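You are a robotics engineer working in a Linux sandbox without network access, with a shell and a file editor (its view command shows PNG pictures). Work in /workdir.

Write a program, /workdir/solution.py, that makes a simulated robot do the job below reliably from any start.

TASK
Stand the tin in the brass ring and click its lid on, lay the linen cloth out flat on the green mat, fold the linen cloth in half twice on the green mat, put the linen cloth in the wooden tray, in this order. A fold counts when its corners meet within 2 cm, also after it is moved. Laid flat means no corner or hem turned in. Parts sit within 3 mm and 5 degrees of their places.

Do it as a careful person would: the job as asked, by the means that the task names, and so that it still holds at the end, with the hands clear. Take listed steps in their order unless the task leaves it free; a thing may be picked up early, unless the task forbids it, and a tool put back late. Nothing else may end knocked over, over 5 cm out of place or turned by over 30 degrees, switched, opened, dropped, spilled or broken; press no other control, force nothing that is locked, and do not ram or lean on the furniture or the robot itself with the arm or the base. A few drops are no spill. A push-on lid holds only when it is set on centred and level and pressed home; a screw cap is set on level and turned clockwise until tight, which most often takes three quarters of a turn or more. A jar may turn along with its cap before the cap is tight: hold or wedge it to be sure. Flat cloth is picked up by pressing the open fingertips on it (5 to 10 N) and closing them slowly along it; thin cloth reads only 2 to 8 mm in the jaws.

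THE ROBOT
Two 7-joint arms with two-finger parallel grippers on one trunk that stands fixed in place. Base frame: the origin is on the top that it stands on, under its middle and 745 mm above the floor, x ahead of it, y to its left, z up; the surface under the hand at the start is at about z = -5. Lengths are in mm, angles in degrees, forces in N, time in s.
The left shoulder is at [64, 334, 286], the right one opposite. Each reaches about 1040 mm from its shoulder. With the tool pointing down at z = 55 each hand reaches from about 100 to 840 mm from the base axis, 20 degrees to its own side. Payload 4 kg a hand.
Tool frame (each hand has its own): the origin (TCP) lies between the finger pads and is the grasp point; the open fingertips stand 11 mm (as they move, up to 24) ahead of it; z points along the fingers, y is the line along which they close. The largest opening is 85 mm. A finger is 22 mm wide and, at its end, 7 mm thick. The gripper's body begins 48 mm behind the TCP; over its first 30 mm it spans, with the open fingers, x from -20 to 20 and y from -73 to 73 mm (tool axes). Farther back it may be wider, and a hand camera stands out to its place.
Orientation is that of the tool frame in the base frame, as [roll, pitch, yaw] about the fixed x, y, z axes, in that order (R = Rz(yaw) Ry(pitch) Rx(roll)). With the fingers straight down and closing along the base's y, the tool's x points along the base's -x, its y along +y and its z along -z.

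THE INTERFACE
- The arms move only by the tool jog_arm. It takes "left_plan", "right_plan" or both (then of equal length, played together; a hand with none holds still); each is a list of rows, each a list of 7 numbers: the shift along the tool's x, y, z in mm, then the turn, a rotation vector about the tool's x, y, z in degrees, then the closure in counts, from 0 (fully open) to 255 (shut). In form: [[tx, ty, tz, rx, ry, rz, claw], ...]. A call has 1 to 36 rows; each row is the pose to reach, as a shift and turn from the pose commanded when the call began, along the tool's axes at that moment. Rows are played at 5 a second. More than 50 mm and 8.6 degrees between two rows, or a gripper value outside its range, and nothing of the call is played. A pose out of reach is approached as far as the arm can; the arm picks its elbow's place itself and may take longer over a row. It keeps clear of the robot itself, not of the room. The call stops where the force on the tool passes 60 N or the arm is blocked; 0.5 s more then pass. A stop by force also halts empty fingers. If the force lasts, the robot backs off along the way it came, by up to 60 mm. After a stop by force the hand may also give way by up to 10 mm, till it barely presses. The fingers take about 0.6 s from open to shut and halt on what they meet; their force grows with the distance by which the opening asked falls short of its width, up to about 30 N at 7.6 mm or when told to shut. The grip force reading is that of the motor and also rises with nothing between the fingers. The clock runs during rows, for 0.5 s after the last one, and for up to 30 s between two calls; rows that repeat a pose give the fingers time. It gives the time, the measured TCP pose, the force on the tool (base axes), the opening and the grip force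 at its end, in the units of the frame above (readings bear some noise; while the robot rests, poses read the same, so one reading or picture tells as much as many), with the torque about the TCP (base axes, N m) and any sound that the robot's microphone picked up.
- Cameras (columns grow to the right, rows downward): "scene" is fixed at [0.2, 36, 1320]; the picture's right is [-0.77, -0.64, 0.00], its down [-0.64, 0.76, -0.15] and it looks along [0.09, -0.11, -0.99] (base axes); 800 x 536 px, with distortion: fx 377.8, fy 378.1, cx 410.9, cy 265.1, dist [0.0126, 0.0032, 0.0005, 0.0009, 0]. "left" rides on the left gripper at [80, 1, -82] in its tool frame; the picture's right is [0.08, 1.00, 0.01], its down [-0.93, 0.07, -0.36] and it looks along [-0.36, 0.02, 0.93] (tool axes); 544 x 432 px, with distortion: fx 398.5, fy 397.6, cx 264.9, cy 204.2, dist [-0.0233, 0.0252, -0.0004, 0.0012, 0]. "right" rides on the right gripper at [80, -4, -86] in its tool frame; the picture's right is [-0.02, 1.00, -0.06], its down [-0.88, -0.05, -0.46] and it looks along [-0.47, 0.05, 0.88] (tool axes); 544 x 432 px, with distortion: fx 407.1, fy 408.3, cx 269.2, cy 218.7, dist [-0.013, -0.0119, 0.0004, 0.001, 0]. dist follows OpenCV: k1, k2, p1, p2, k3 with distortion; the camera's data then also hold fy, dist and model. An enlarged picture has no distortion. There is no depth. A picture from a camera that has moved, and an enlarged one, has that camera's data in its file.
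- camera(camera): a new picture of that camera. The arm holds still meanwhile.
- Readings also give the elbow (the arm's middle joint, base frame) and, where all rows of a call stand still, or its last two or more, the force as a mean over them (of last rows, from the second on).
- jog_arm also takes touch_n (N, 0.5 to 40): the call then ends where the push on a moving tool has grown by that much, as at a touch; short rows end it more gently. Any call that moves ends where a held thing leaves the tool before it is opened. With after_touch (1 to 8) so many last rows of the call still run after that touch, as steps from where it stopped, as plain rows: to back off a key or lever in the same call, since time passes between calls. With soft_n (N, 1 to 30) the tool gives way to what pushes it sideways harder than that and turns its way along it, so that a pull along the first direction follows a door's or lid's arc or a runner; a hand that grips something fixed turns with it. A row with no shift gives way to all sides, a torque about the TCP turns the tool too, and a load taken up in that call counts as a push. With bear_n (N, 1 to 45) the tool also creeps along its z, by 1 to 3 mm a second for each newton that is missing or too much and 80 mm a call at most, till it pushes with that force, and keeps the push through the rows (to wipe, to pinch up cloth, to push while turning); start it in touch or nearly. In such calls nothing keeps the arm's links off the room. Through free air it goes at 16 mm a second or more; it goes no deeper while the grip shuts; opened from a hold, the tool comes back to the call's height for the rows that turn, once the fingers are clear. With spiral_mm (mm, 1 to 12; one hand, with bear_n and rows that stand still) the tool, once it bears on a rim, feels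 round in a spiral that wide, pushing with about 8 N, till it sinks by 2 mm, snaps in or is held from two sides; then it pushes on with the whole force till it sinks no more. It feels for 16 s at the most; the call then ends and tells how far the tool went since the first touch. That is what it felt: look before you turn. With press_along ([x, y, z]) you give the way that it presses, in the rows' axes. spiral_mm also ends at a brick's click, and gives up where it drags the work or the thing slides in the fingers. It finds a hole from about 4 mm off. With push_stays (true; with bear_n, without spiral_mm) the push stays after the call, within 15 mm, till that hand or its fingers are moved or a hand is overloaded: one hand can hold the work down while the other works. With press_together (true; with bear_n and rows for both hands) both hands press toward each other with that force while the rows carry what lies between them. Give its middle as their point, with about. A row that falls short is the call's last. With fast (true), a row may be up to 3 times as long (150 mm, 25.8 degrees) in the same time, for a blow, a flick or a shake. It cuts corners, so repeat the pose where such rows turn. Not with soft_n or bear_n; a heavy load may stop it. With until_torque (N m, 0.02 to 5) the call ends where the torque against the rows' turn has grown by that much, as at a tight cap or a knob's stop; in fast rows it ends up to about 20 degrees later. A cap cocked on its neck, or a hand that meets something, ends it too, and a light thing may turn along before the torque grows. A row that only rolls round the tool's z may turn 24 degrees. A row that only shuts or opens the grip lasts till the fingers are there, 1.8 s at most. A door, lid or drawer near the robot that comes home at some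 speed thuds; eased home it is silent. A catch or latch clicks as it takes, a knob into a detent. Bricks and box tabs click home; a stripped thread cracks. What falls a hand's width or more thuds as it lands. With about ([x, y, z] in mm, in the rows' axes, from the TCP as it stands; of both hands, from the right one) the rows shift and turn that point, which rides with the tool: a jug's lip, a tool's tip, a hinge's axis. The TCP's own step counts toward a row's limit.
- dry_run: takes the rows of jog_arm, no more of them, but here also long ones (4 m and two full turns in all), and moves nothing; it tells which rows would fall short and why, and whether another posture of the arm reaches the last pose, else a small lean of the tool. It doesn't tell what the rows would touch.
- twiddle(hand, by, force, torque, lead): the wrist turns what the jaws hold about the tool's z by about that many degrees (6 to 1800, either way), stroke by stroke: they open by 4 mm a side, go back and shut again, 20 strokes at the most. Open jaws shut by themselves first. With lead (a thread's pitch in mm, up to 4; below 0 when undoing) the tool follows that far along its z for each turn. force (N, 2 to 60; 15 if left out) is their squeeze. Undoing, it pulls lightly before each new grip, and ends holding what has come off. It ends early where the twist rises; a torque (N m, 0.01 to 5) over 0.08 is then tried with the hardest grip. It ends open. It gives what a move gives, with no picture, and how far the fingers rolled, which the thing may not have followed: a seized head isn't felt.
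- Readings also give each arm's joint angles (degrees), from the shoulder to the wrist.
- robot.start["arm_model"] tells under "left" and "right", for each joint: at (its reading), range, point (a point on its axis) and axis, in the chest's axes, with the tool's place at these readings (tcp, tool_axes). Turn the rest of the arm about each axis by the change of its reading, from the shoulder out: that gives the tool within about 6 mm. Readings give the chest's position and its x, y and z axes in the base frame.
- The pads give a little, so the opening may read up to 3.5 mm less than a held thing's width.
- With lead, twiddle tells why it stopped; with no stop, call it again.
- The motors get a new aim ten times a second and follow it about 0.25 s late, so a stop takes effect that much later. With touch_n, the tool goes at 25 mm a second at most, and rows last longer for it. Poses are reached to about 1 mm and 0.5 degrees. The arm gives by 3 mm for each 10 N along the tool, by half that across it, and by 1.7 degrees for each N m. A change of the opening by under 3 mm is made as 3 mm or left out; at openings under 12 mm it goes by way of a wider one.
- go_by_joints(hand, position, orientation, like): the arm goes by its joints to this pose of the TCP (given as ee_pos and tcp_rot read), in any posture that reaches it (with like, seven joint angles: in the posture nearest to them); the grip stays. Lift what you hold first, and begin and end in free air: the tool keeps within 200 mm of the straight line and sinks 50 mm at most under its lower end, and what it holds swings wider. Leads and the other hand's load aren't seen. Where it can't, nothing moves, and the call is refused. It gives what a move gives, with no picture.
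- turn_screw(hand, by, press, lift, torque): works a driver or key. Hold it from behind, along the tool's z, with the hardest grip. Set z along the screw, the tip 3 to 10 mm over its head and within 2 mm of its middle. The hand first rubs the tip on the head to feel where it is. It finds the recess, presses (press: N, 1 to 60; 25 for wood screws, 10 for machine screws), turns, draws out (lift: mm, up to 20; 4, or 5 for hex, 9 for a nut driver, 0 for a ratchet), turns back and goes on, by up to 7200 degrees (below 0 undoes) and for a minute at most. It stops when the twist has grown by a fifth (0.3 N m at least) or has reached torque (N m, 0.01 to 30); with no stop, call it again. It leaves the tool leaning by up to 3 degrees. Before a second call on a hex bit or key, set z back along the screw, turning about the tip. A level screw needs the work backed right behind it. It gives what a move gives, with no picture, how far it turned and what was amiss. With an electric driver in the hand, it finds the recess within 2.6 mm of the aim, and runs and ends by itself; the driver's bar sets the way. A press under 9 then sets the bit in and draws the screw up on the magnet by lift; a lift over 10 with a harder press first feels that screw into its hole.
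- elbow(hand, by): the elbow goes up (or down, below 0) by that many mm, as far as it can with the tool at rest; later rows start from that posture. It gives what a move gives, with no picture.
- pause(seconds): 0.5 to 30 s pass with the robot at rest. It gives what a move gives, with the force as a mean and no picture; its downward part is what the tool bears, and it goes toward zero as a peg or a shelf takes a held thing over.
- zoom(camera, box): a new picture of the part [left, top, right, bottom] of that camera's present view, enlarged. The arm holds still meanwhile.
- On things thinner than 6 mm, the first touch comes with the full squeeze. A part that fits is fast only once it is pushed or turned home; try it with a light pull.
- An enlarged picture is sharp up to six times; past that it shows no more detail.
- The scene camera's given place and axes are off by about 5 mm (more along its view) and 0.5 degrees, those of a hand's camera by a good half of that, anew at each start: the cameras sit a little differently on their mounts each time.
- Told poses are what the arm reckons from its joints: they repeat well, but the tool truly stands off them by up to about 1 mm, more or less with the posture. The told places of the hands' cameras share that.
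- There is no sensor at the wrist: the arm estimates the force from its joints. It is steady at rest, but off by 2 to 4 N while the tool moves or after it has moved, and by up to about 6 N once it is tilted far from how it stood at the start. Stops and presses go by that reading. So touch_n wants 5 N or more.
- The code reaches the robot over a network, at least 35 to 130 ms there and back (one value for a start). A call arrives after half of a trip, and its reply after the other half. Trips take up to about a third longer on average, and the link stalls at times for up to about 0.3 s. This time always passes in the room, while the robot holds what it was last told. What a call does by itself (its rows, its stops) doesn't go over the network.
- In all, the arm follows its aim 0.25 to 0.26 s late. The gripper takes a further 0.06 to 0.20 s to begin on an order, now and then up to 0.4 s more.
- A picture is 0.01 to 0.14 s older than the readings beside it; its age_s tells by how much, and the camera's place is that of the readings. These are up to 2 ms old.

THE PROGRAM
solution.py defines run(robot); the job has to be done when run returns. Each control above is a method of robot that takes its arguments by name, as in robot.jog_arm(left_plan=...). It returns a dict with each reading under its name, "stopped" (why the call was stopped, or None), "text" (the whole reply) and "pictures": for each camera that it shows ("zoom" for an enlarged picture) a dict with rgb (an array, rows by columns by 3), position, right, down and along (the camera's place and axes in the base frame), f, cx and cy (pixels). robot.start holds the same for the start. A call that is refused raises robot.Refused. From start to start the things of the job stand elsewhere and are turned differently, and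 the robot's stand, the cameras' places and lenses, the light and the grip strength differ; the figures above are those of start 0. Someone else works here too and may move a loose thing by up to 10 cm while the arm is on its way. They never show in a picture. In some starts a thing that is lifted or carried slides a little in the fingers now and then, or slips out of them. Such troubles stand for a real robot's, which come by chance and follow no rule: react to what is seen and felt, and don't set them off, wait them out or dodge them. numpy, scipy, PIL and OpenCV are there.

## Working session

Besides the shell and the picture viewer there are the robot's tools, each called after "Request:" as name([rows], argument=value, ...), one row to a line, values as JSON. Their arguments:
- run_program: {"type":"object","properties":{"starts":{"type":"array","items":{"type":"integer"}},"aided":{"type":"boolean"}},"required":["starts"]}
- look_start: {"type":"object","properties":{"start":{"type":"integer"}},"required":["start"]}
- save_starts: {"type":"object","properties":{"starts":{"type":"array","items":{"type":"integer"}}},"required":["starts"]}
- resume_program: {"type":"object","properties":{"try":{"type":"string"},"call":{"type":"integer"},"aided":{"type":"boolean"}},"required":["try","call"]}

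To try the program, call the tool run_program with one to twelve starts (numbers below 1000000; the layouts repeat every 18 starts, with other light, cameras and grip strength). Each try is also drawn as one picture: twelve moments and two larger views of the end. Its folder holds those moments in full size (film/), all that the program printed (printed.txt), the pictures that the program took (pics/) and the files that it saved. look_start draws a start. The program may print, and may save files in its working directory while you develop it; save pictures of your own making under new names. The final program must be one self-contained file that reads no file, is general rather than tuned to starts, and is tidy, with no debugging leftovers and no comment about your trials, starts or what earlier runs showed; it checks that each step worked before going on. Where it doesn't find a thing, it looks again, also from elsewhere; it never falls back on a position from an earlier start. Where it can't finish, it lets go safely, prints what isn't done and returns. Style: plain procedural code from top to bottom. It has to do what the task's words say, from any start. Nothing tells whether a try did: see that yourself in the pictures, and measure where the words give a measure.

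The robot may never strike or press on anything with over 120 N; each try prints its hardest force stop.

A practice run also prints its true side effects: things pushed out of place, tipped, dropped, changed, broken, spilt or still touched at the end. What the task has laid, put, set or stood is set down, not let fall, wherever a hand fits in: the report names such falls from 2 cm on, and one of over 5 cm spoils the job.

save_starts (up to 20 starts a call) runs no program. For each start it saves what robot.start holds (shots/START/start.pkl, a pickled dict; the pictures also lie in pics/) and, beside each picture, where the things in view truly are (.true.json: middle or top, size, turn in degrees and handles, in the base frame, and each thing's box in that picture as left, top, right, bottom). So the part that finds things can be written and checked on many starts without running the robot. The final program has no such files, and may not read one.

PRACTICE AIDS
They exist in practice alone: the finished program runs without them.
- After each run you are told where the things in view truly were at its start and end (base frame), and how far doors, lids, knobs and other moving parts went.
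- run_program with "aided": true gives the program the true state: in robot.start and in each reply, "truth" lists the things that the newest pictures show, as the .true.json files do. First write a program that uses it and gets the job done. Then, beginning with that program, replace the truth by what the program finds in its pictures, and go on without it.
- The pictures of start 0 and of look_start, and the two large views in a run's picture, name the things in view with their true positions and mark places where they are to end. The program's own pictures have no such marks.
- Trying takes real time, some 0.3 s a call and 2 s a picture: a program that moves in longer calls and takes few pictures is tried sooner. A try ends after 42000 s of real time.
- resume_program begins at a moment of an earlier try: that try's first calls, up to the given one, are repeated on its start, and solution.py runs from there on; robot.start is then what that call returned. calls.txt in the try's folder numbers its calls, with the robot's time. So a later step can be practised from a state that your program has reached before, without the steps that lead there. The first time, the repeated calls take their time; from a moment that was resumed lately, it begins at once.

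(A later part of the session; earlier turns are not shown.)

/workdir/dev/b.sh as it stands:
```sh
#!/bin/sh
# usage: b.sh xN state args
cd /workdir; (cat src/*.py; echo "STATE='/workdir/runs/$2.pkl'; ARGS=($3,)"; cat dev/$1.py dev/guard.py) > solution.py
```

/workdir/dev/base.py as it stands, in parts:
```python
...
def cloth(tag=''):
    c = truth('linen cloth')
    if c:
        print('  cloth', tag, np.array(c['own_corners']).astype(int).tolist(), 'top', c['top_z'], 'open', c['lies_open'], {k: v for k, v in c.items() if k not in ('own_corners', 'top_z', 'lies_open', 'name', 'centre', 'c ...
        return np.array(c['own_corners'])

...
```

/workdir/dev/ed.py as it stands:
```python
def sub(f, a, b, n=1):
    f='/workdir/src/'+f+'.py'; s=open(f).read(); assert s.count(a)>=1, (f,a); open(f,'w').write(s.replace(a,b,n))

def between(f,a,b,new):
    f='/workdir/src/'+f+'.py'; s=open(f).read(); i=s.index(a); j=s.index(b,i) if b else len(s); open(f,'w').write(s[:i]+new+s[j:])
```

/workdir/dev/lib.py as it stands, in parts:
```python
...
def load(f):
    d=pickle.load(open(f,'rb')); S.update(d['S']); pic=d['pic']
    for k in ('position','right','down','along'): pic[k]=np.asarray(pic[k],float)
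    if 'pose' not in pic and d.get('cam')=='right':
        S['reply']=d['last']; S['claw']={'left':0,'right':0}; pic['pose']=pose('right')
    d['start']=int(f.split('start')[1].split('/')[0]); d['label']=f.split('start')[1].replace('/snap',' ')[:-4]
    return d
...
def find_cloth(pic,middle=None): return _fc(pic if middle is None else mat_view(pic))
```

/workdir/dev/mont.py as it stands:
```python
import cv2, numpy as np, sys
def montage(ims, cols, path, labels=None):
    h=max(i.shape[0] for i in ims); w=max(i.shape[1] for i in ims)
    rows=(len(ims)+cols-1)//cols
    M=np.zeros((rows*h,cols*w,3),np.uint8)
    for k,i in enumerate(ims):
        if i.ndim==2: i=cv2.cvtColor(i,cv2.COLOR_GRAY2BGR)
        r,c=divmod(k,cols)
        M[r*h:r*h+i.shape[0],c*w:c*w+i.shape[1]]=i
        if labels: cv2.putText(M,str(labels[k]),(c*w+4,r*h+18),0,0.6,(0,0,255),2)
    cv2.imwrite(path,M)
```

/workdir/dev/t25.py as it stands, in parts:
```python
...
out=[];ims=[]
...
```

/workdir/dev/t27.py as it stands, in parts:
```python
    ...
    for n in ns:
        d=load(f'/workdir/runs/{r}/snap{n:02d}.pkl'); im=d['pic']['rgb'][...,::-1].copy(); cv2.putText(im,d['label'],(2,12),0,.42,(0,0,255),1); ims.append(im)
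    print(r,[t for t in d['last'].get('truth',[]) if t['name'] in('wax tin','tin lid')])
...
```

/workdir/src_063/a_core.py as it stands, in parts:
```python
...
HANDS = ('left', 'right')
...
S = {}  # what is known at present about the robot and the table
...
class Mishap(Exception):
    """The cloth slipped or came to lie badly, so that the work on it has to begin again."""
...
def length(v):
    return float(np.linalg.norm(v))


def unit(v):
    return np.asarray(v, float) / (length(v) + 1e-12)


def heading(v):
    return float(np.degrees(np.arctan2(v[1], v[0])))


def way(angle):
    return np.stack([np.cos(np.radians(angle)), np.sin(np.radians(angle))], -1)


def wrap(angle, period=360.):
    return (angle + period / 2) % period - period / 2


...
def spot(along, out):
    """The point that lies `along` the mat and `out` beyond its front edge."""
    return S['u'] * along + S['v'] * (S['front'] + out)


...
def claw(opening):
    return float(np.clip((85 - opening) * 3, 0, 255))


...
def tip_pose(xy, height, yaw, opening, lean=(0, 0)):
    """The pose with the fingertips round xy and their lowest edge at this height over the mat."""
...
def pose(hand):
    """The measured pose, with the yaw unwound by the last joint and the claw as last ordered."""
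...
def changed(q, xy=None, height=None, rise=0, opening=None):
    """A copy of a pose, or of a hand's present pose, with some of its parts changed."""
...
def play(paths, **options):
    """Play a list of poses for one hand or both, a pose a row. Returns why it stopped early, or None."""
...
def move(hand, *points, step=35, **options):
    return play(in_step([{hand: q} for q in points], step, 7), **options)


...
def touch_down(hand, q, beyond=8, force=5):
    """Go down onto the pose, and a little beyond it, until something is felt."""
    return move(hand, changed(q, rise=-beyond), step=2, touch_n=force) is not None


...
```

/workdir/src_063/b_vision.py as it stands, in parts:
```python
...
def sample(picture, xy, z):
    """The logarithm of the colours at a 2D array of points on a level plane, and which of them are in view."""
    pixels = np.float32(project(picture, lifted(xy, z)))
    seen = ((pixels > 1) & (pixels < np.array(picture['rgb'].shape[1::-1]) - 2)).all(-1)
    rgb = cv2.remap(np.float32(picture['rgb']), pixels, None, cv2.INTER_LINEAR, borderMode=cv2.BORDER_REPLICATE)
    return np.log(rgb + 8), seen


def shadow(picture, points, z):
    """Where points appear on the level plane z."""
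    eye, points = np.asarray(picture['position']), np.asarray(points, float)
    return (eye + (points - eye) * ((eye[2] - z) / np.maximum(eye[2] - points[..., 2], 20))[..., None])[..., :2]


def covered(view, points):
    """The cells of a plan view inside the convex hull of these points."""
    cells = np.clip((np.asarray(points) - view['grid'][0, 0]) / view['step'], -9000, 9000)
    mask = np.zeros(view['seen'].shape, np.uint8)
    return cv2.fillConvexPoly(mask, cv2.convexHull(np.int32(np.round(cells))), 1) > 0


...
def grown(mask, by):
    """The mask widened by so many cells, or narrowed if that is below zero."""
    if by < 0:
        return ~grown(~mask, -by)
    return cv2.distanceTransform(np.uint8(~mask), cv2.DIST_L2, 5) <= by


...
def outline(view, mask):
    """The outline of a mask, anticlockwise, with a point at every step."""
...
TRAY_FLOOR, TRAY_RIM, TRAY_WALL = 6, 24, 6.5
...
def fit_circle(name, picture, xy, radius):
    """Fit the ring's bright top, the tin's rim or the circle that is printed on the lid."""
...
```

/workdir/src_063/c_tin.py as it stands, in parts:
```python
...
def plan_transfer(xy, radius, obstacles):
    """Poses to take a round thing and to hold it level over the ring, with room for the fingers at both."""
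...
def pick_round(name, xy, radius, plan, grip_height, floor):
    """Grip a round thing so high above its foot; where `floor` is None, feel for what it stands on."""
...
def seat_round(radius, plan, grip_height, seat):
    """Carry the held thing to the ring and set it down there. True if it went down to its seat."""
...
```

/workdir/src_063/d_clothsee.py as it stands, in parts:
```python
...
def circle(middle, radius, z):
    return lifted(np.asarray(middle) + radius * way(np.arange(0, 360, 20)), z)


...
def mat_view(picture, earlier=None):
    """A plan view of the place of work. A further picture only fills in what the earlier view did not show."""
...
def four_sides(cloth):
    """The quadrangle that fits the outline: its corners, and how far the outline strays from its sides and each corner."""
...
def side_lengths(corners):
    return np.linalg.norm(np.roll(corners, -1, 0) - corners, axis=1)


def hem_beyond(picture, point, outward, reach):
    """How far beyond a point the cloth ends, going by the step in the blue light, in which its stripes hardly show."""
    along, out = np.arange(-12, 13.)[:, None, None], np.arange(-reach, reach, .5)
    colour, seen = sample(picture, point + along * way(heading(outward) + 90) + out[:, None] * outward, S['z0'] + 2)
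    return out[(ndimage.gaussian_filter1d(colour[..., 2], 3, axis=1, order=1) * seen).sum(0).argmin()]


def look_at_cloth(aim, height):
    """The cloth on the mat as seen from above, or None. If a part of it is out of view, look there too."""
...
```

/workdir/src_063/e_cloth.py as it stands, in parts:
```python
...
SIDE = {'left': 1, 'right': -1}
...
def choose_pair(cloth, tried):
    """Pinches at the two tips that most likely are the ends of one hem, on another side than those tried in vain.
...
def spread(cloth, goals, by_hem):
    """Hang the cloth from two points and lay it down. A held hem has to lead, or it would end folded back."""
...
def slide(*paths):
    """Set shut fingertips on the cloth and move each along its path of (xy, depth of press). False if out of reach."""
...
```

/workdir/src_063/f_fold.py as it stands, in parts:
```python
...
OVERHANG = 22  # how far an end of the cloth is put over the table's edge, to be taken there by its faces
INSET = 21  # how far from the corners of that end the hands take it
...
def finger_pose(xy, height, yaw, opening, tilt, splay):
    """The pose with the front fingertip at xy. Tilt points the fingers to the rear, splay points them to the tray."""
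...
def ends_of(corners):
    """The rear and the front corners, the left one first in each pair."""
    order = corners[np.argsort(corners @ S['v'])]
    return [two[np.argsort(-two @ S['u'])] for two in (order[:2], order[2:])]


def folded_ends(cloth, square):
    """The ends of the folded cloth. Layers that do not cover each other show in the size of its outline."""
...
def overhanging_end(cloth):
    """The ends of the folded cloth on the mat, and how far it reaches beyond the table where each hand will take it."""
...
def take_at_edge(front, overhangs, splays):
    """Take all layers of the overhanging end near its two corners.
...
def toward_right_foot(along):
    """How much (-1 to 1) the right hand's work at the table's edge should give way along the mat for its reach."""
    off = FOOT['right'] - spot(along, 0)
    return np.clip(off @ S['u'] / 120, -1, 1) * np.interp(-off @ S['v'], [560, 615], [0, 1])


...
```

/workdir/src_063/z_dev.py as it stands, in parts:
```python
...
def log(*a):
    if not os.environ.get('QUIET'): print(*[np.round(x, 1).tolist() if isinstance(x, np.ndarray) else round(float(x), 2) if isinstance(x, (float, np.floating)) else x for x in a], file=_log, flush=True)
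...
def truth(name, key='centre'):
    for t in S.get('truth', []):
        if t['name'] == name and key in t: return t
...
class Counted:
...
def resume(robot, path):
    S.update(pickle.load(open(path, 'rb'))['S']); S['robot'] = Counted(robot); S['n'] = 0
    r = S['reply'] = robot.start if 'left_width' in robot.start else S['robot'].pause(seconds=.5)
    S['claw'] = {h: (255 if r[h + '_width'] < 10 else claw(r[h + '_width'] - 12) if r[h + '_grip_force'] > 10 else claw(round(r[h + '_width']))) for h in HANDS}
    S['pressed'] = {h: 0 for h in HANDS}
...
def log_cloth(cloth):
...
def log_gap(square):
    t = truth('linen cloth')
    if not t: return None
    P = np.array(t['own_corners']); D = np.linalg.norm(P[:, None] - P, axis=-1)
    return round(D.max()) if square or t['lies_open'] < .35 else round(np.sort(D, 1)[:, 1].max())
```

```bash
cd /workdir/dev && grep -n 'snap\|^pair\|^span\|^smooth\|^shake\|MISHAP\|FOLD' ../runs/063_start147/log.txt | sed -n '75,150p' | cut -c1-70 | awk '{printf "%s | ", $0} END {print ""}' | sed 's/ cloth call/ c/g; s/ t [0-9.]*//g; s/[0-9]*: *//g' ; cat crop.py
```

```text
snap 54 over call 397 | FOLD2 {'left'0, 'right'0} | snap 55 c 407 | MISHAP the folded cloth's corners do not meet | snap 56 c 409 | pair 1.43 0.6 [97, -144] [-77, -285] 0.87 0.12 39.11 -60.0 0.0 | span 150.95 g | snap 57 c 428 | pair 1.91 1.38 [143, -150] [-60, -21] 0.17 0.67 -32.46 0.0 0.0 | span 220.94 g | snap 58 c 449 | snap 59 c 451 | pair 2.64 2.14 [174, -52] [-113, -46] 0.97 0.88 -1.25 0.0 0.0 | span 273.84 g | snap 60 c 472 | snap 61 c 474 | pair 2.24 1.75 [147, -313] [-148, -340] 0.19 0.31 5.11 0.0 0.0 | span 268.86 g | snap 62 c 495 | snap 63 c 497 | pair 1.19 0.52 [-133, -73] [-143, -327] 0.61 0.33 87.8 0.0 0.0 | span 232.85 g | snap 64 c 517 | snap 65 c 519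 | pair 1.3 0.5 [130, -95] [135, -318] 0.16 0.35 91.15 0.0 30.0 | span 270.99 g | snap 66 c 549 | snap 67 c 551 | pair 3.87 3.19 [150, -35] [158, -353] 0.77 0.3 91.43 0.0 0.0 | span 298.87 I | snap 68 c 575 | snap 69 c 577 | pair 3.94 3.48 [152, -357] [-176, -303] 0.52 0.0 -9.42 0.0 0.0 | span 296.06 I | snap 70 c 599 | snap 71 c 601 | smooth [-172, -74] [-161, -390] | snap 72 c 615 | snap 73 c 617 | smooth [164, -53] [165, -351] | snap 74 c 631 | snap 75 c 633 | smooth [164, -357] [163, -43] | snap 76 c 647 | snap 77 c 649 | smooth [-155, -65] [179, -63] | snap 78 c 663 | snap 79 c 665 | smooth [-160, -392] [-165, -69] | snap 80 c 679 | snap 81 c 681 | smooth [175, -395] [-161, -405] | smooth [167, -61] [-165, -75] | snap 82 c 695 | snap 83 c 697 | pair 4.79 4.32 [170, -392] [-160, -406] 0.4 0.9 2.39 0.0 0.0 | span 298.21 I | snap 84 c 719 | snap 85 c 721 | smooth [-134, -26] [-151, -352] | snap 86 c 735 | snap 87 c 737 | smooth [-126, -16] [208, -33] | snap 88 c 751 | snap 89 c 753 | pair 4.73 4.0 [202, -34] [174, -367] 0.51 0.63 85.24 0.0 0.0 | span 304.2 I | snap 90 c 775 | snap 91 c 777 | smooth [155, -19] [-173, -16] | snap 92 c 791 | snap 93 c 793 | smooth [163, -23] [168, -353] | snap 94 c 807 | snap 95 c 809 | smooth [171, -352] [-170, -351] | 
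import os; os.environ['QUIET']='1'
from lib import *
# crops round the corner stack in the picture after FOLD2
ims=[]
for r in sum([sorted(glob.glob(f'/workdir/runs/{p}_*')) for p in sys.argv[1].split(',')],[]):
    L=open(r+'/log.txt').read().split('\n')
    for i,l in enumerate(L):
        if l.startswith(sys.argv[2]):
            n=int([x for x in L[i:] if x.startswith('  snap')][0].split()[1])
            d=load(f'{r}/snap{n:02d}.pkl'); T=truth('linen cloth')
            if not T: continue
            P=np.array(T['own_corners']); c=np.median(P,0)[:2]
            t=np.arange(-50,50,.3); grid=c+t[None,:,None]*-S['u']+t[:,None,None]*-S['v']
            col,_=sample(d['pic'],grid,S['z0']+6); im=np.exp(col)-8; im=np.uint8(np.clip(im/np.percentile(im,97)*245,0,255))[...,::-1].copy()
            for k,p in enumerate(P[np.argsort(P[:,2])]):
                p=shadow(d['pic'],p,S['z0']+6)
                cv2.circle(im,(int((50-(p-c)@S['u'])/.3),int((50-(p-c)@S['v'])/.3)),3,[(0,0,255),(0,140,255),(255,0,255),(255,0,0)][k],1)
            cv2.putText(im,d['label']+' '+str(np.sort(np.int32(P[:,2]-S['z0']))),(2,12),0,.42,(0,0,255),1); ims.append(im)
montage(ims[:15],5,'/workdir/out/m1.png')
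```

```bash
cd /workdir/dev && cat > corner.py <<'E'
import os; os.environ['QUIET']='1'
from lib import *
ims=[]
r,ns=sys.argv[1].split(':')
for n in map(int,ns.split(',')):
    d=load(f'/workdir/runs/{r}/snap{n:02d}.pkl'); c=find_cloth(d['pic'],1)
    k,w,b=four_sides(c); m=k[b.argmax()]; m=m+unit(k.mean(0)-m)*25
    t=np.arange(-55,55,.33); grid=m+t[None,:,None]*-S['u']+t[:,None,None]*-S['v']
    col,_=sample(d['pic'],grid,S['z0']+3); im=np.exp(col)-8; im=np.uint8(np.clip(im/np.percentile(im,97)*245,0,255))[...,::-1].copy()
    T=truth('linen cloth')
    for p in np.array(T['own_corners']):
        p=shadow(d['pic'],p,S['z0']+3); cv2.circle(im,(int((55-(p-m)@S['u'])/.33),int((55-(p-m)@S['v'])/.33)),3,(0,0,255),1)
    cv2.putText(im,str(n),(2,12),0,.42,(0,0,255),1); ims.append(im)
montage(ims,4,'/workdir/out/m1.png')
E
python3 corner.py 063_start147:70,72,82,84,86,88,90,92
```

```text
(no output)
```

View /workdir/out/m1.png

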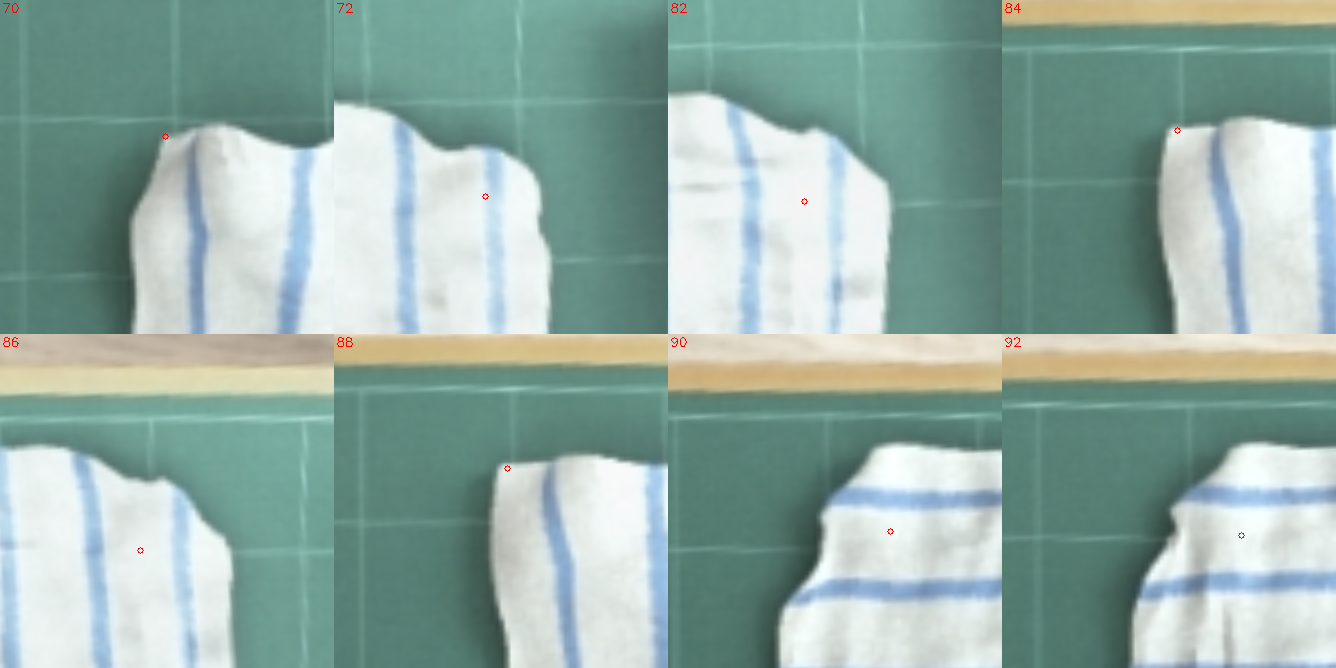

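```bash
cd /workdir/dev && cat > e18.py <<'E'
from ed import sub, between
# round things
sub('b_vision', "ROUND = {'ring': (18, [-1, 2, 0]), 'tin': (36, [0, 1, 0]), 'lid': (18, [1, -1.7, .7]), 'lid on the tin': (40, [1, -1.7, .7])}",
 "RED = [.85, -2.1, 1.25]\nROUND = {'ring': (18, [-1, 2, 0]), 'tin': (36, [0, 1, 0]), 'lid': (18, RED), 'lid on the tin': (40, RED)}")
sub('b_vision', "RED = [.85, -2.1, 1.25]\nROUND", "ROUND")
sub('b_vision', "GREEN = np.float32([-.65, 1, -.35])\n", "GREEN, RED = np.float32([-.65, 1, -.35]), np.float32([.85, -2.1, 1.25])\n")
sub('b_vision', "    return fit_circle(name, picture, xy, found) if best > .18 else None",
 "    kind = name.split()[0]\n    S['clearest'][kind] = max(best, S['clearest'].get(kind, 0))\n"
 "    return fit_circle(name, picture, xy, found) if best > np.clip(.55 * S['clearest'][kind], .1, .18) else None")
sub('y_run', "'fetches': 0, 'crumpled': []}", "'fetches': 0, 'crumpled': [], 'clearest': {}, 'snags': []}")
between('c_tin', "    if still is None or length(still[0] - xy) > 7:", "    play({'right': [changed(grip, opening=w)", '''    if still is None or length(still[0] - xy) > 12:
        log('moved', still)
        return False
    move('right', changed(down, rise=42), step=5)
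    if floor is None:
        touch_down('right', down)
        floor = pose('right')[2] - down[2]
        if floor > TRAY_RIM + 2:
            return False
        height = max(min(floor, TRAY_FLOOR + 3) + grip_height, floor + 1.5)
    elif move('right', changed(down, rise=13), step=5, touch_n=12):
        return False
    else:
        height = floor + grip_height
    grip = tip_pose(xy, height, yaw, 2 * radius, way(yaw) * tilt)
''')
between('c_tin', "    plan = plan_transfer(xy, radius, obstacles)\n    log('take'", "    if S['claw']['right'] > claw(plan[0]) + 1:", '''    inside = length(xy - S['ring']) < 20
    obstacles = np.vstack([obstacles, *S['snags'], *([] if inside else circle(S['ring'], radius + 4, 0)[:, :2])])
    plan = plan_transfer(xy, radius, obstacles[np.linalg.norm(obstacles - xy, axis=1) > radius])
    log('take', name, *plan)
    picked = pick_round(name, xy, radius, plan, grip_height, seat if inside else None)
    if not picked:
        S['snags'].append(xy + way(plan[1] + 90) * (radius + 12))
    seated = picked and seat_round(radius, plan, grip_height, seat)
''')
# strokes
sub('e_cloth', '''def slide(*paths):
    """Set shut fingertips on the cloth and move each along its path of (xy, depth of press). False if out of reach."""
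    def ways(hand, path):
        for yaw in heading(S['u']) + 90 * np.arange(-2, 3):
''', '''def slide(*paths):
    """Set shut fingertips on the cloth and move each along its path of (xy, depth of press). False if out of reach.

    Fingertips that glide over the cloth go with the flat of a finger ahead, or the slit between them would catch it.
    """
    def ways(hand, path):
        for yaw in heading(S['u']) + 90 * np.arange(-2, 3):
            if path[0][1] < 1 and abs(way(yaw) @ unit(path[1][0] - path[0][0])) > .7:
                continue
''')
# turning over
sub('e_cloth', "def choose_pair(cloth, tried):", "def choose_pair(cloth, tried, turn_over):")
sub('e_cloth', "                     + .2 * inward + whole * (.3 * inward + min(apart - 295, 28) / 30)\n",
 "                     + (-2 if turn_over else .2) * inward + whole * (.3 * inward + min(apart - 295, 28) / 30)\n")
sub('e_cloth', '''            goals, by_hem, side = choose_pair(cloth, tried)
            if goals and len(tried) < (12 if widest > 104000 else 4):
                tried.append(side)
                spread(cloth, goals, by_hem)
''', '''            turn_over = area > 104000 and nearly_flat % 3 == 2 and four_sides(cloth)[2].max() > 11
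            goals, by_hem, side = choose_pair(cloth, tried, turn_over)
            if goals and len(tried) < (12 if widest > 104000 else 4):
                tried = [] if turn_over else tried + [side]
                spread(cloth, goals, by_hem and not turn_over)
''')
sub('e_cloth', '''    Each time that it comes out nearly flat, a little more of what is left is put down to its own size and waves.
''', '''    Each time that it comes out nearly flat, a little more of what is left is put down to its own size and waves.
    If a corner stays tucked under, the cloth is turned over, so that the corner can be stroked out.
''')
sub('e_cloth', "    for _ in range(120):", "    for _ in range(160):")
# folds
between('f_fold', "def folded_ends(cloth, square):", "def scoop_poses", '''def folded_ends(cloth, square, allowed):
    """The ends of the folded cloth. Layers that do not cover each other show in the size and shape of its outline."""
    if cloth is None:
        raise Mishap('the folded cloth was not found')
    corners, wavy, blunt = four_sides(cloth)
    rear, front = ends_of(corners)
    sizes = side_lengths(corners) if square else np.array([length(left - right) for left, right in (rear, front)])
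    excess = sizes - S['side'] / 2
    log('NOTE', 'excess', excess.round(), 'wavy %.0f blunt %.0f' % (wavy, blunt.max()), 'gap', log_gap(square))
    if max(excess.max(), -excess.min() - 2, wavy + 2, blunt.max() + 1) > allowed:
        raise Mishap('the folded cloth\\'s corners do not meet')
    return rear, front


def overhangs_of(cloth, rear, front, depth):
    """How far the folded cloth reaches beyond the table where each hand will take it, as seen and as its depth tells."""
    places = [spot(corner @ S['u'] - SIDE[hand] * INSET, S['table edge'] + OVERHANG) for hand, corner in zip(HANDS, front)]
    seen = np.array([OVERHANG + hem_beyond(cloth['picture'], xy, S['v'], 22) for xy in places])
    told = rear @ S['v'] + depth - S['front'] - S['table edge']
    overhangs = told + np.clip(seen - told, -8, 8) / 2
    log('overhangs', dict(zip(HANDS, overhangs.round(1))), seen, told)
    return np.where(front @ S['v'] > S['front'] - 9, overhangs, 0)


''')
sub('f_fold', "    return overhanging_end(look_at_cloth(rest + S['u'] * 65 + S['v'] * 15, 500))\n",
 "    cloth = look_at_cloth(rest + S['u'] * 65 + S['v'] * 15, 500)\n    rear, front = folded_ends(cloth, False, NEAT)\n"
 "    return rear, front, overhangs_of(cloth, rear, front, S['side'])\n")
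sub('f_fold', "FOUR_LAYERS = 2.2", "NEAT, FAIR = 7.5, 10  # how far the outline may stray from the right one after a fold, and after the cloth is moved\nFOUR_LAYERS = 2.2")
sub('f_fold', "    return folded_ends(look_at_cloth(rear.mean(0) + S['v'] * half / 2, 380), square=True)\n",
'''    cloth = look_at_cloth(rear.mean(0) + S['v'] * half / 2, 380)
    rear, front = folded_ends(cloth, True, NEAT)
    stripes = cloth['stripes'][grown(cloth['mask'], -10)]
    if abs(stripes.sum()) < .6 * np.abs(stripes).sum():
        raise Mishap('a layer of the cloth was left behind in the fold')
    return rear, front
''')
sub('f_fold', "        rear, front, overhangs = overhanging_end(look_at_cloth(goal + S['v'] * 75 - S['u'] * 15, 380))\n",
 "        cloth = look_at_cloth(goal + S['v'] * 75 - S['u'] * 15, 380)\n        rear, front = folded_ends(cloth, False, FAIR)\n"
 "        overhangs = overhangs_of(cloth, rear, front, S['side'] / 2)\n")
sub('f_fold', "    folded_ends(cloth, square=True)\n    if cloth['hidden']", "    folded_ends(cloth, True, FAIR)\n    if cloth['hidden']")
sub('f_fold', "    for _ in range(8):\n        try:\n            return fold_flat", "    for _ in range(12):\n        try:\n            return fold_flat")
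sub('z_dev', "S['robot'] = Counted(robot); S['n'] = 0\n", "S['robot'] = Counted(robot); S['n'] = 0; S.setdefault('clearest', {}); S.setdefault('snags', [])\n")
E
python3 e18.py; cat x25.py; echo ----; cat x23.py; echo ---; cat guard.py; cat lib.py | head -40; python3 t25.py 052,053,055,063 | awk '{print $1, $NF}' | tr '\n' ' '
```

```text
def tc(): return np.array(truth('linen cloth')['own_corners'])
def peek(h, k):
    px = project(S['robot'].camera(camera=h)['pictures'][h], circle(tip_place(pose(h)), 45, S['z0'])); lo = np.maximum(px.min(0), 0); hi = np.minimum(px.max(0), [540, 430])
    S['truth'] = S['robot'].zoom(camera=h, box=[int(lo[0]), int(lo[1]), int(hi[0]), int(hi[1])]).get('truth', [])
    P = tc(); log('PEEK tip-finger', np.array(uv(P[k])) - uv(lifted(tip_place(pose(h)), S['z0'])), 'sides', side_lengths(P)[[k - 1, k]].round(), 'F', S['reply'][h + '_ft_force'])
def inward_drag(h, k, back, far, press):
    P = tc()[:, :2]; inward = unit(P.mean(0) - P[k])
    q = pinch_poses(h, P[k] + inward * back, heading(inward) + 90, 0)[0]
    log('DRAG', k, back, far, press)
    set_down({h: q}); play({h: [changed(h, rise=-press)] * 3}); peek(h, k)
    for _ in range(2):
        q = changed(h, rise=-S['pressed'][h])
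        play({h: [changed(q, q[:2] + inward * d) for d in np.linspace(0, far / 2, 5)]}); peek(h, k)
    move(h, changed(h, rise=30)); peek(h, k)
def run(robot):
    resume(robot, STATE); log_peek('right')
    inward_drag('left', 3, 3, 30, 4)
    inward_drag('left', 3, 0, 20, 4)
----
def tc(): return np.array(truth('linen cloth')['own_corners'])
def close_up(k):
    xy = tc()[k, :2]; park('left'); shot = look_at(xy + unit(tc().mean(0)[:2] - xy) * 15, 200); log_cloth(None)
    px = project(shot, circle(xy + unit(tc().mean(0)[:2] - xy) * 15, 50, S['z0'])); lo = np.maximum(px.min(0), 0); hi = px.max(0)
    S['robot'].zoom(camera='right', box=[int(lo[0]), int(lo[1]), int(hi[0]), int(hi[1])])
def strip(k, hold_press, stroke_press, wide, back=20, far=48):
    P = tc()[:, :2]; middle = P.mean(0); outward = unit(P[k] - middle)
    s, h = HANDS if outward @ S['u'] > 0 else HANDS[::-1]
    for end, hold in product(pinch_poses(s, P[k] - outward * back, heading(outward) + 90, 0), pinch_poses(h, middle + outward * 20, heading(outward), wide)):
        goals = {s: end, h: hold}
        if arms_apart(goals['left'], goals['right']): break
    log('STRIP', k, hold_press, stroke_press, wide)
    set_down(goals); log_hand('down')
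    play({h: [changed(h, rise=-hold_press)] * 3, s: [changed(s, rise=-stroke_press)] * 3}); log_hand('pressed'); log_peek(s)
    for _ in range(4):
        q = changed(h, rise=-S['pressed'][h])
        play({h: [changed(q, q[:2] - outward * d) for d in np.linspace(0, far / 4, 5)]}); log_hand('moved'); log_peek(s)
    lift_off(); log_peek(s)
def run(robot):
    resume(robot, STATE); log_peek('right')
    strip(3, 6, .3, 42, 15, 80)
    close_up(3)
    close_up(1)
    strip(1, 6, 0, 42, 40, 70)
    close_up(1)
    look_at_cloth(spot(S['work'], -200), 570)
---
_run = run
def run(robot):
    import traceback
    try: _run(robot)
    except Exception: log('CRASH', traceback.format_exc()[-900:])
    log_hand('END')
import os,glob,json,sys
os.environ['OFFLINE']='1'
sys.path.insert(0,'/workdir/dev')
from mont import montage
for _f in sorted(glob.glob('/workdir/src/*.py')): exec(compile(open(_f).read(),_f,'exec'))
def things(st):
    return sum([json.load(open(f'/workdir/shots/{st%18}/pics/000_{c}.true.json'))['things'] for c in('scene','left','right')],[])+[dict(name='green mat',top=[240,153,-4],size=[960,680],yaw=102)]
def thing(st,name,key='centre'): return [t for t in things(st) if t['name']==name and key in t][0]
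def load(f):
    d=pickle.load(open(f,'rb')); S.update(d['S']); pic=d['pic']
    for k in ('position','right','down','along'): pic[k]=np.asarray(pic[k],float)
    if 'pose' not in pic and d.get('cam')=='right':
        S['reply']=d['last']; S['claw']={'left':0,'right':0}; pic['pose']=pose('right')
    d['start']=int(f.split('start')[1].split('/')[0]); d['label']=f.split('start')[1].replace('/snap',' ')[:-4]
    return d
def snaps(pat,tags=None):
    for f in sorted(glob.glob(f'/workdir/runs/{pat}/snap*.pkl')):
        d=load(f)
        if tags is None or d['tag'] in tags.split(','): yield d
def bgr(view): return np.uint8(np.clip(np.exp(view['colour'])-8,0,255))[...,::-1].copy()
_fc=find_cloth
def find_cloth(pic,middle=None): return _fc(pic if middle is None else mat_view(pic))
053/111 0.89 063/147 0.97 /052/93 0.98 052/107 0.95 063/161 0.36 055/132 0.98 063/150 0.98 055/132 0.92 /052/96 0.99 053/114 0.75 053/123 0.96 063/144 0.87 063/144 0.87 063/146 0.99 /052/91 0.95 /052/94 0.98 063/155 0.98 052/101 0.99 /052/99 0.99 055/133 0.91 063/151 0.91 063/153 0.93 /052/97 0.98 053/124 0.98 055/142 0.96 055/142 0.95 053/122 0.95 063/160 0.94 055/140 0.89 063/158 0.98 /052/95 0.97 053/121 0.97 055/138 0.92 052/102 0.97 055/136 0.93 
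```

```bash
cd /workdir/dev && cat > e19.py <<'E'
from ed import sub, between
sub('f_fold', """    stripes = cloth['stripes'][grown(cloth['mask'], -10)]
    if abs(stripes.sum()) < .6 * np.abs(stripes).sum():
""", """    if stripe_order(cloth, grown(cloth['mask'], -10)) < .65 * S['stripe order']:
""")
sub('e_cloth', "                S['side'] = side_lengths(corners).mean()\n", "                S['side'], S['stripe order'] = side_lengths(corners).mean(), stripe_order(cloth, grown(cloth['mask'], -10))\n")
sub('d_clothsee', "def find_tips(cloth):", '''def stripe_order(cloth, part):
    """How far the stripes in a part of the cloth all run the same way (0 to 1)."""
    return abs(cloth['stripes'][part].sum()) / (np.abs(cloth['stripes'][part]).sum() + 1e-9)


def find_tips(cloth):''')
sub('d_clothsee', """        stripes = cloth['stripes'][covered(cloth, circle(inner, 30, 0)[:, :2])]
        order = abs(stripes.sum()) / (np.abs(stripes).sum() + 1e-9)
        skew = max(abs(wrap(heading(side[1]) - np.degrees(np.angle(stripes.sum())) / 2, 90)) for side in sides)
""", """        near = covered(cloth, circle(inner, 30, 0)[:, :2])
        order, weave = stripe_order(cloth, near), np.degrees(np.angle(cloth['stripes'][near].sum())) / 2
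        skew = max(abs(wrap(heading(side[1]) - weave, 90)) for side in sides)
""")
sub('z_dev', "S.setdefault('snags', [])\n", "S.setdefault('snags', []); S.setdefault('stripe order', 1)\n")
E
python3 e19.py; cat > x26.py <<'E'
def variant():
    n = len([d for d in os.listdir('/workdir/runs') if d[:3].isdigit() and int(d[:3]) >= ARGS[0] and os.path.exists('/workdir/runs/%s/film.png' % d)])
    log('VARIANT', ARGS[1 + n]); return ARGS[1 + n]
def run(robot):
    V = variant()
    resume(robot, '/workdir/runs/%s.pkl' % V['s'])
    d = pickle.load(open('/workdir/runs/%s.pkl' % V['s'], 'rb'))
    cloth = find_cloth(mat_view(d['pic'])); log_cloth(cloth)
    rear, front = folded_ends(cloth, False, 20); oh = overhangs_of(cloth, rear, front, S['side'])
    give = min(toward_right_foot(front[1] @ S['u']), 0)
    f = front.copy(); f[1] += S['u'] * V.get('in', 0)
    take_at_edge(f, oh, {'left': 14 - 16 * give + V.get('in', 0) / 3, 'right': 10 * give})
E
sh b.sh x26 x "64, dict(s='063_start147/snap52'), {'s':'063_start147/snap52','in':15}, dict(s='063_start144/snap57'), {'s':'063_start144/snap57','in':15}"
```

```text
(no output)
```

Request:
resume_program(try="063_start147", call=385, aided=true)

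```text
start 147: the program ran to its end; ended at 963 s after 9 calls; force stops 0; side effects: linen is still touched; picture: runs/064_start147/film.png
truly, at the start (base frame, mm): wooden tray middle [683.0, -161.0, 8.0], turned 149.0 degrees; wax tin middle [672.0, -189.0, 17.0], turned 149.0 degrees; tin lid middle [604.0, -136.0, 8.0], turned 149.0 degrees; linen cloth middle [493.0, -361.0, 17.0], its own corners [[508.0, -340.0, -4.0], [500.0, -236.0, 10.0], [395.0, -400.0, -4.0], [558.0, -458.0, -4.0]], 27% lying open; green mat top [123.0, -26.0, -4.0], turned 145.0 degrees; wooden tray top [650.0, -141.0, 2.0], turned 149.0 degrees; letter i block middle [726.0, -385.0, 7.0], turned 137.0 degrees; wooden reglet middle [724.0, -490.0, 5.0], turned 164.0 degrees
truly, at the end (base frame, mm): wooden tray middle [683.0, -161.0, 8.0], turned 149.0 degrees; wax tin middle [764.0, -234.0, 17.0], turned 150.0 degrees; tin lid middle [764.0, -234.0, 29.0], turned 147.0 degrees; linen cloth middle [380.0, 65.0, -2.0], its own corners [[398.0, 244.0, 13.0], [228.0, -31.0, -3.0], [227.0, -36.0, -4.0], [402.0, 243.0, 13.0]], 47% lying open; green mat top [123.0, -26.0, -4.0], turned 145.0 degrees; wooden tray top [650.0, -141.0, 2.0], turned 149.0 degrees
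```

Request:
resume_program(try="063_start147", call=385, aided=true)

```text
start 147: the program ran to its end; ended at 963 s after 9 calls; force stops 0; side effects: linen is still touched; picture: runs/065_start147/film.png
truly, at the start (base frame, mm): wooden tray middle [683.0, -161.0, 8.0], turned 149.0 degrees; wax tin middle [672.0, -189.0, 17.0], turned 149.0 degrees; tin lid middle [604.0, -136.0, 8.0], turned 149.0 degrees; linen cloth middle [493.0, -361.0, 17.0], its own corners [[508.0, -340.0, -4.0], [500.0, -236.0, 10.0], [395.0, -400.0, -4.0], [558.0, -458.0, -4.0]], 27% lying open; green mat top [123.0, -26.0, -4.0], turned 145.0 degrees; wooden tray top [650.0, -141.0, 2.0], turned 149.0 degrees; letter i block middle [726.0, -385.0, 7.0], turned 137.0 degrees; wooden reglet middle [724.0, -490.0, 5.0], turned 164.0 degrees
truly, at the end (base frame, mm): wooden tray middle [683.0, -161.0, 8.0], turned 149.0 degrees; wax tin middle [764.0, -234.0, 17.0], turned 150.0 degrees; tin lid middle [764.0, -234.0, 29.0], turned 147.0 degrees; linen cloth middle [368.0, 60.0, -1.0], its own corners [[394.0, 237.0, 10.0], [213.0, -30.0, -3.0], [211.0, -35.0, -4.0], [402.0, 235.0, 11.0]], 47% lying open; green mat top [123.0, -26.0, -4.0], turned 145.0 degrees; wooden tray top [650.0, -141.0, 2.0], turned 149.0 degrees
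```

```bash
cd /workdir/dev && for r in 064 065; do grep -v 'snap\|^END\|^under' ../runs/${r}_*/log.txt | cut -c1-170 | uniq; done; ls ../runs/064*/pics; cat seq.py
```

```text
CLOTH 0.5 top 14 [[105, 31, 0], [104, -296, 1], [102, -301, 0], [100, 36, 0]]
   seen [297.0, 159.0, 299.0, 165.0] skew -4 2 wavy 2.8 blunt 3.5 hidden 170 [[103, -4], [104, -302], [-61, -300], [-64, -4]]
NOTE excess [-2.0, -0.0] wavy 3 blunt 4 gap 7
overhangs {'left': np.float64(21.4), 'right': np.float64(24.6)} [20.5, 25.0] [22.3, 24.3]
tilts {'left': 60, 'right': 13} {'left': 14.0, 'right': 0}
CLOTH 0.51 top 15 [[104, 29, 13], [104, -296, 1], [102, -301, 0], [99, 33, 15]]
CLOTH 0.51 top 14 [[104, 29, 12], [104, -296, 1], [102, -301, 0], [100, 34, 14]]
taken l t 962.6 rt 1499 call 7 [408.7, 233.9, 10.8, 153.5, -19.8, -58.2, 255.0] F [-1.0, 0.9, 5.4] w 1.9 39.6 J [-21, 65, -1, 99, -45, 71, 85]
taken r t 962.6 rt 1499 call 7 [502.2, 140.3, 26.8, 145.2, -7.2, -10.2, 255.0] F [1.1, 3.1, 3.5] w 4.9 9.7 J [48, 74, 2, 28, 0, 90, -82]
CLOTH 0.47 top 17 [[102, 40, 17], [84, -282, 1], [82, -287, 0], [99, 42, 17]]
CLOTH 0.5 top 14 [[105, 31, 0], [104, -296, 1], [102, -301, 0], [100, 36, 0]]
   seen [297.0, 159.0, 299.0, 165.0] skew -4 2 wavy 2.8 blunt 3.5 hidden 170 [[103, -4], [104, -302], [-61, -300], [-64, -4]]
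NOTE excess [-2.0, -0.0] wavy 3 blunt 4 gap 7
overhangs {'left': np.float64(21.4), 'right': np.float64(24.6)} [20.5, 25.0] [22.3, 24.3]
tilts {'left': 60, 'right': 13} {'left': 19.0, 'right': 0}
CLOTH 0.5 top 15 [[104, 29, 13], [104, -296, 1], [102, -301, 0], [99, 33, 15]]
taken l t 962.6 rt 24 call 7 [406.4, 233.6, 11.8, 156.0, -14.6, -61.1, 255.0] F [-2.2, 0.2, 7.7] w 1.9 39.9 J [-24, 65, -1, 103, -49, 69, 90]
taken r t 962.6 rt 24 call 7 [489.3, 145.8, 23.7, 145.3, -7.2, -10.4, 255.0] F [-0.9, -0.6, 0.5] w 1.9 40.2 J [49, 74, 2, 31, 0, 88, -83]
CLOTH 0.47 top 31 [[102, 32, 14], [97, -290, 1], [96, -295, 0], [94, 35, 15]]
438_right.json
438_right.png
443_right.json
443_right.png
444_left.json
444_left.png
446_right.json
446_right.png
447_left.json
447_left.png
import os; os.environ['QUIET']='1'
from lib import *
import lib
# seq.py run first:last cols : plan views of the looks at the cloth, with the action before
ims=[]
for part in sys.argv[1].split():
    r,sl=part.split('@'); r=glob.glob(f'/workdir/runs/{r}')[0]; looks=[]; ns=[]; act=''
    for l in open(r+'/log.txt'):
        if l.startswith(('smooth','square','pull b','pull i','span','FOLD','shake','fetch')): act=l.strip()[:34]
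        if l.startswith('  snap') and l.split()[2]=='cloth': ns.append(int(l.split()[1]))
        elif ns: looks.append((ns,act)); ns=[]
    for ns,act in eval(f'looks[{sl}]'):
        v=None
        for n in ns: d=load(f'{r}/snap{n:02d}.pkl'); v=mat_view(d['pic'],v)
        W=int(sys.argv[3]); t=np.linspace(-225,225,W); c=spot(S['work'],-185); grid=c+t[None,:,None]*-S['u']+t[:,None,None]*-S['v']
        im=np.exp(v['colour'][cells(v,grid)])-8; im=np.uint8(np.clip((np.maximum(im,0)/np.percentile(im,97,axis=(0,1)))**1.6*250,0,255))[...,::-1].copy(); T=truth('linen cloth')
        for p in (T['own_corners'] if T else []): cv2.circle(im,(int((225-(p[:2]-c)@S['u'])*W/450),int((225-(p[:2]-c)@S['v'])*W/450)),2,(0,0,255),1)
        cv2.putText(im,d['label']+' '+act,(2,12),0,.42,(0,0,255),1); ims.append(im)
montage(ims,int(sys.argv[2]),'/workdir/out/m1.png')
```

```bash
cd /workdir && python3 -c "
import cv2,glob,numpy as np
ims=[]
for r in ('064','065'):
    f=sorted(glob.glob('runs/%s*/pics/*right.png'%r))[1:]+sorted(glob.glob('runs/%s*/pics/*left.png'%r))[1:]
    ims.append(np.hstack([cv2.imread(x) for x in f]))
cv2.imwrite('out/m1.png',np.vstack(ims))"
```

```text
(no output)
```

View /workdir/out/m1.png

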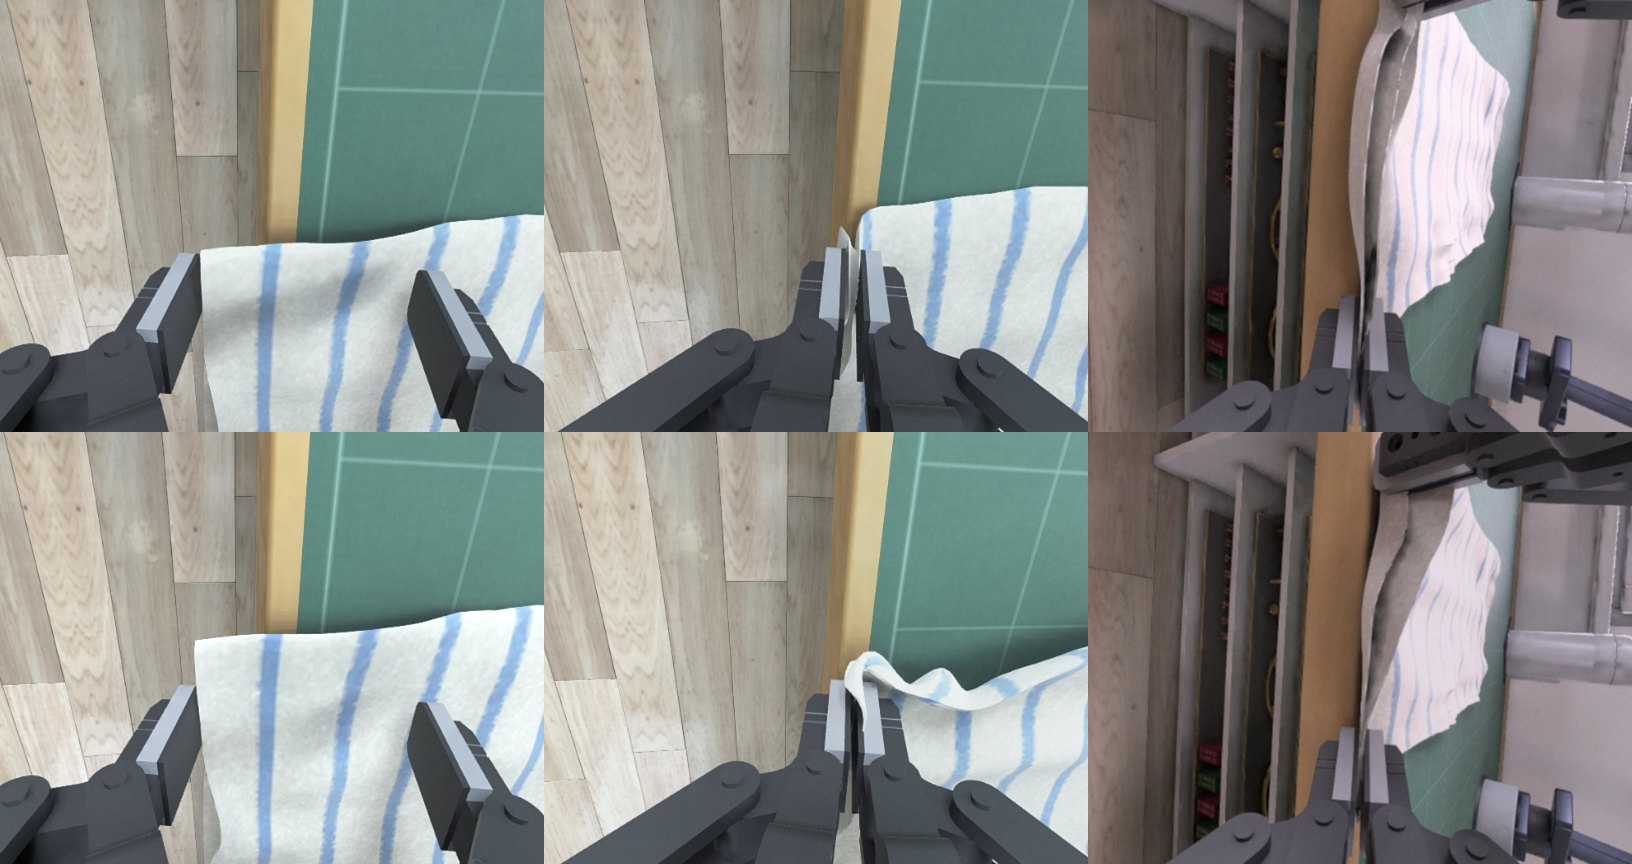

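```bash
cd /workdir/dev && cat > x26.py <<'E'
def variant():
    n = len([d for d in os.listdir('/workdir/runs') if d[:3].isdigit() and int(d[:3]) >= ARGS[0] and os.path.exists('/workdir/runs/%s/film.png' % d)])
    log('VARIANT', ARGS[1 + n]); return ARGS[1 + n]
_scoop = scoop_poses
def scoop_poses(hand, along, overhang, tilt, splay):
    if tilt >= 38 or 'flap' not in V: return _scoop(hand, along, overhang, tilt, splay)
    def at(out, height, opening):
        return finger_pose(spot(along, S['table edge'] + out), height, heading(S['u']), opening, tilt, splay)
    cos, sin = way(tilt); flap = V['flap']; pin = overhang - flap; g0 = (flap + 10) / cos; g1 = (flap - 3) / cos
    def shut(w): return at(pin + w * cos, np.interp(w, [0, 13, g1 - 10, g1], [V['end'], V['end'], V['mid'], V['lev']]) - w * sin, w)
    around = [at(overhang + 12 - 60 * cos, 110, g0), at(overhang + 11, 25, g0)] + [shut(w) for w in np.linspace(g0, g1 + 4, 6)]
    return around, [shut(w) for w in (*np.linspace(g1, 13, 10), 0, 0)], pin
def run(robot):
    global V
    V = variant()
    resume(robot, '/workdir/runs/%s.pkl' % V['s'])
    d = pickle.load(open('/workdir/runs/%s.pkl' % V['s'], 'rb'))
    cloth = find_cloth(mat_view(d['pic'])); log_cloth(cloth)
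    rear, front = folded_ends(cloth, False, 20); oh = overhangs_of(cloth, rear, front, S['side'])
    give = min(toward_right_foot(front[1] @ S['u']), 0)
    take_at_edge(front, oh, {'left': 14 - 16 * give, 'right': 10 * give})
E
cat > gv.sh <<'E'
cd /workdir; for r in $*; do grep '^VARIANT\|^tilts\|CRASH\|MISHAP\|   !' runs/${r}_*/log.txt | cut -c1-150; grep '^CLOTH' runs/${r}_*/log.txt | sed -n '1p;$p'; grep '^taken' runs/${r}_*/log.txt | sed 's/.*F/F/; s/J.*//' | tr '\n' ' '; echo; done
python3 -c "
import cv2,glob,sys,numpy as np
ims=[]
for r in sys.argv[1:]:
    f=sorted(glob.glob('runs/%s*/pics/*right.png'%r))[-2:]+sorted(glob.glob('runs/%s*/pics/*left.png'%r))[-1:]
    ims.append(np.vstack([cv2.imread(x)[a:b,100:470] for x,(a,b) in zip(f,((150,400),(150,400),(0,330)))]))
cv2.imwrite('out/m1.png',np.hstack(ims))" $*
E
A="s='063_start147/snap52'"; sh b.sh x26 x "66, dict($A,flap=38,lev=3,mid=3,end=3), dict($A,flap=38,lev=3,mid=11,end=8), dict($A,flap=38,lev=3,mid=13,end=3)"
```

```text
(no output)
```

Request:
resume_program(try="063_start147", call=385, aided=true)

```text
start 147: the program ran to its end; ended at 964 s after 10 calls; force stops 0; side effects: linen is still touched; picture: runs/066_start147/film.png
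truly, at the start (base frame, mm): wooden tray middle [683.0, -161.0, 8.0], turned 149.0 degrees; wax tin middle [672.0, -189.0, 17.0], turned 149.0 degrees; tin lid middle [604.0, -136.0, 8.0], turned 149.0 degrees; linen cloth middle [493.0, -361.0, 17.0], its own corners [[508.0, -340.0, -4.0], [500.0, -236.0, 10.0], [395.0, -400.0, -4.0], [558.0, -458.0, -4.0]], 27% lying open; green mat top [123.0, -26.0, -4.0], turned 145.0 degrees; wooden tray top [650.0, -141.0, 2.0], turned 149.0 degrees; letter i block middle [726.0, -385.0, 7.0], turned 137.0 degrees; wooden reglet middle [724.0, -490.0, 5.0], turned 164.0 degrees
truly, at the end (base frame, mm): wooden tray middle [683.0, -161.0, 8.0], turned 149.0 degrees; wax tin middle [764.0, -234.0, 17.0], turned 150.0 degrees; tin lid middle [764.0, -234.0, 29.0], turned 147.0 degrees; linen cloth middle [364.0, 56.0, -2.0], its own corners [[394.0, 234.0, 8.0], [206.0, -29.0, -3.0], [204.0, -34.0, -4.0], [401.0, 234.0, 9.0]], 49% lying open; green mat top [123.0, -26.0, -4.0], turned 145.0 degrees; wooden tray top [650.0, -141.0, 2.0], turned 149.0 degrees
```

Request:
resume_program(try="064_start147", call=385, aided=true)

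```text
start 147: the program ran to its end; ended at 964 s after 10 calls; force stops 0; side effects: linen is still touched; picture: runs/067_start147/film.png
truly, at the start (base frame, mm): wooden tray middle [683.0, -161.0, 8.0], turned 149.0 degrees; wax tin middle [672.0, -189.0, 17.0], turned 149.0 degrees; tin lid middle [604.0, -136.0, 8.0], turned 149.0 degrees; linen cloth middle [493.0, -361.0, 17.0], its own corners [[508.0, -340.0, -4.0], [500.0, -236.0, 10.0], [395.0, -400.0, -4.0], [558.0, -458.0, -4.0]], 27% lying open; green mat top [123.0, -26.0, -4.0], turned 145.0 degrees; wooden tray top [650.0, -141.0, 2.0], turned 149.0 degrees; letter i block middle [726.0, -385.0, 7.0], turned 137.0 degrees; wooden reglet middle [724.0, -490.0, 5.0], turned 164.0 degrees
truly, at the end (base frame, mm): wooden tray middle [683.0, -161.0, 8.0], turned 149.0 degrees; wax tin middle [764.0, -234.0, 17.0], turned 150.0 degrees; tin lid middle [764.0, -234.0, 29.0], turned 147.0 degrees; linen cloth middle [362.0, 56.0, -2.0], its own corners [[392.0, 234.0, 7.0], [204.0, -30.0, -3.0], [202.0, -35.0, -4.0], [398.0, 235.0, 8.0]], 49% lying open; green mat top [123.0, -26.0, -4.0], turned 145.0 degrees; wooden tray top [650.0, -141.0, 2.0], turned 149.0 degrees
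```

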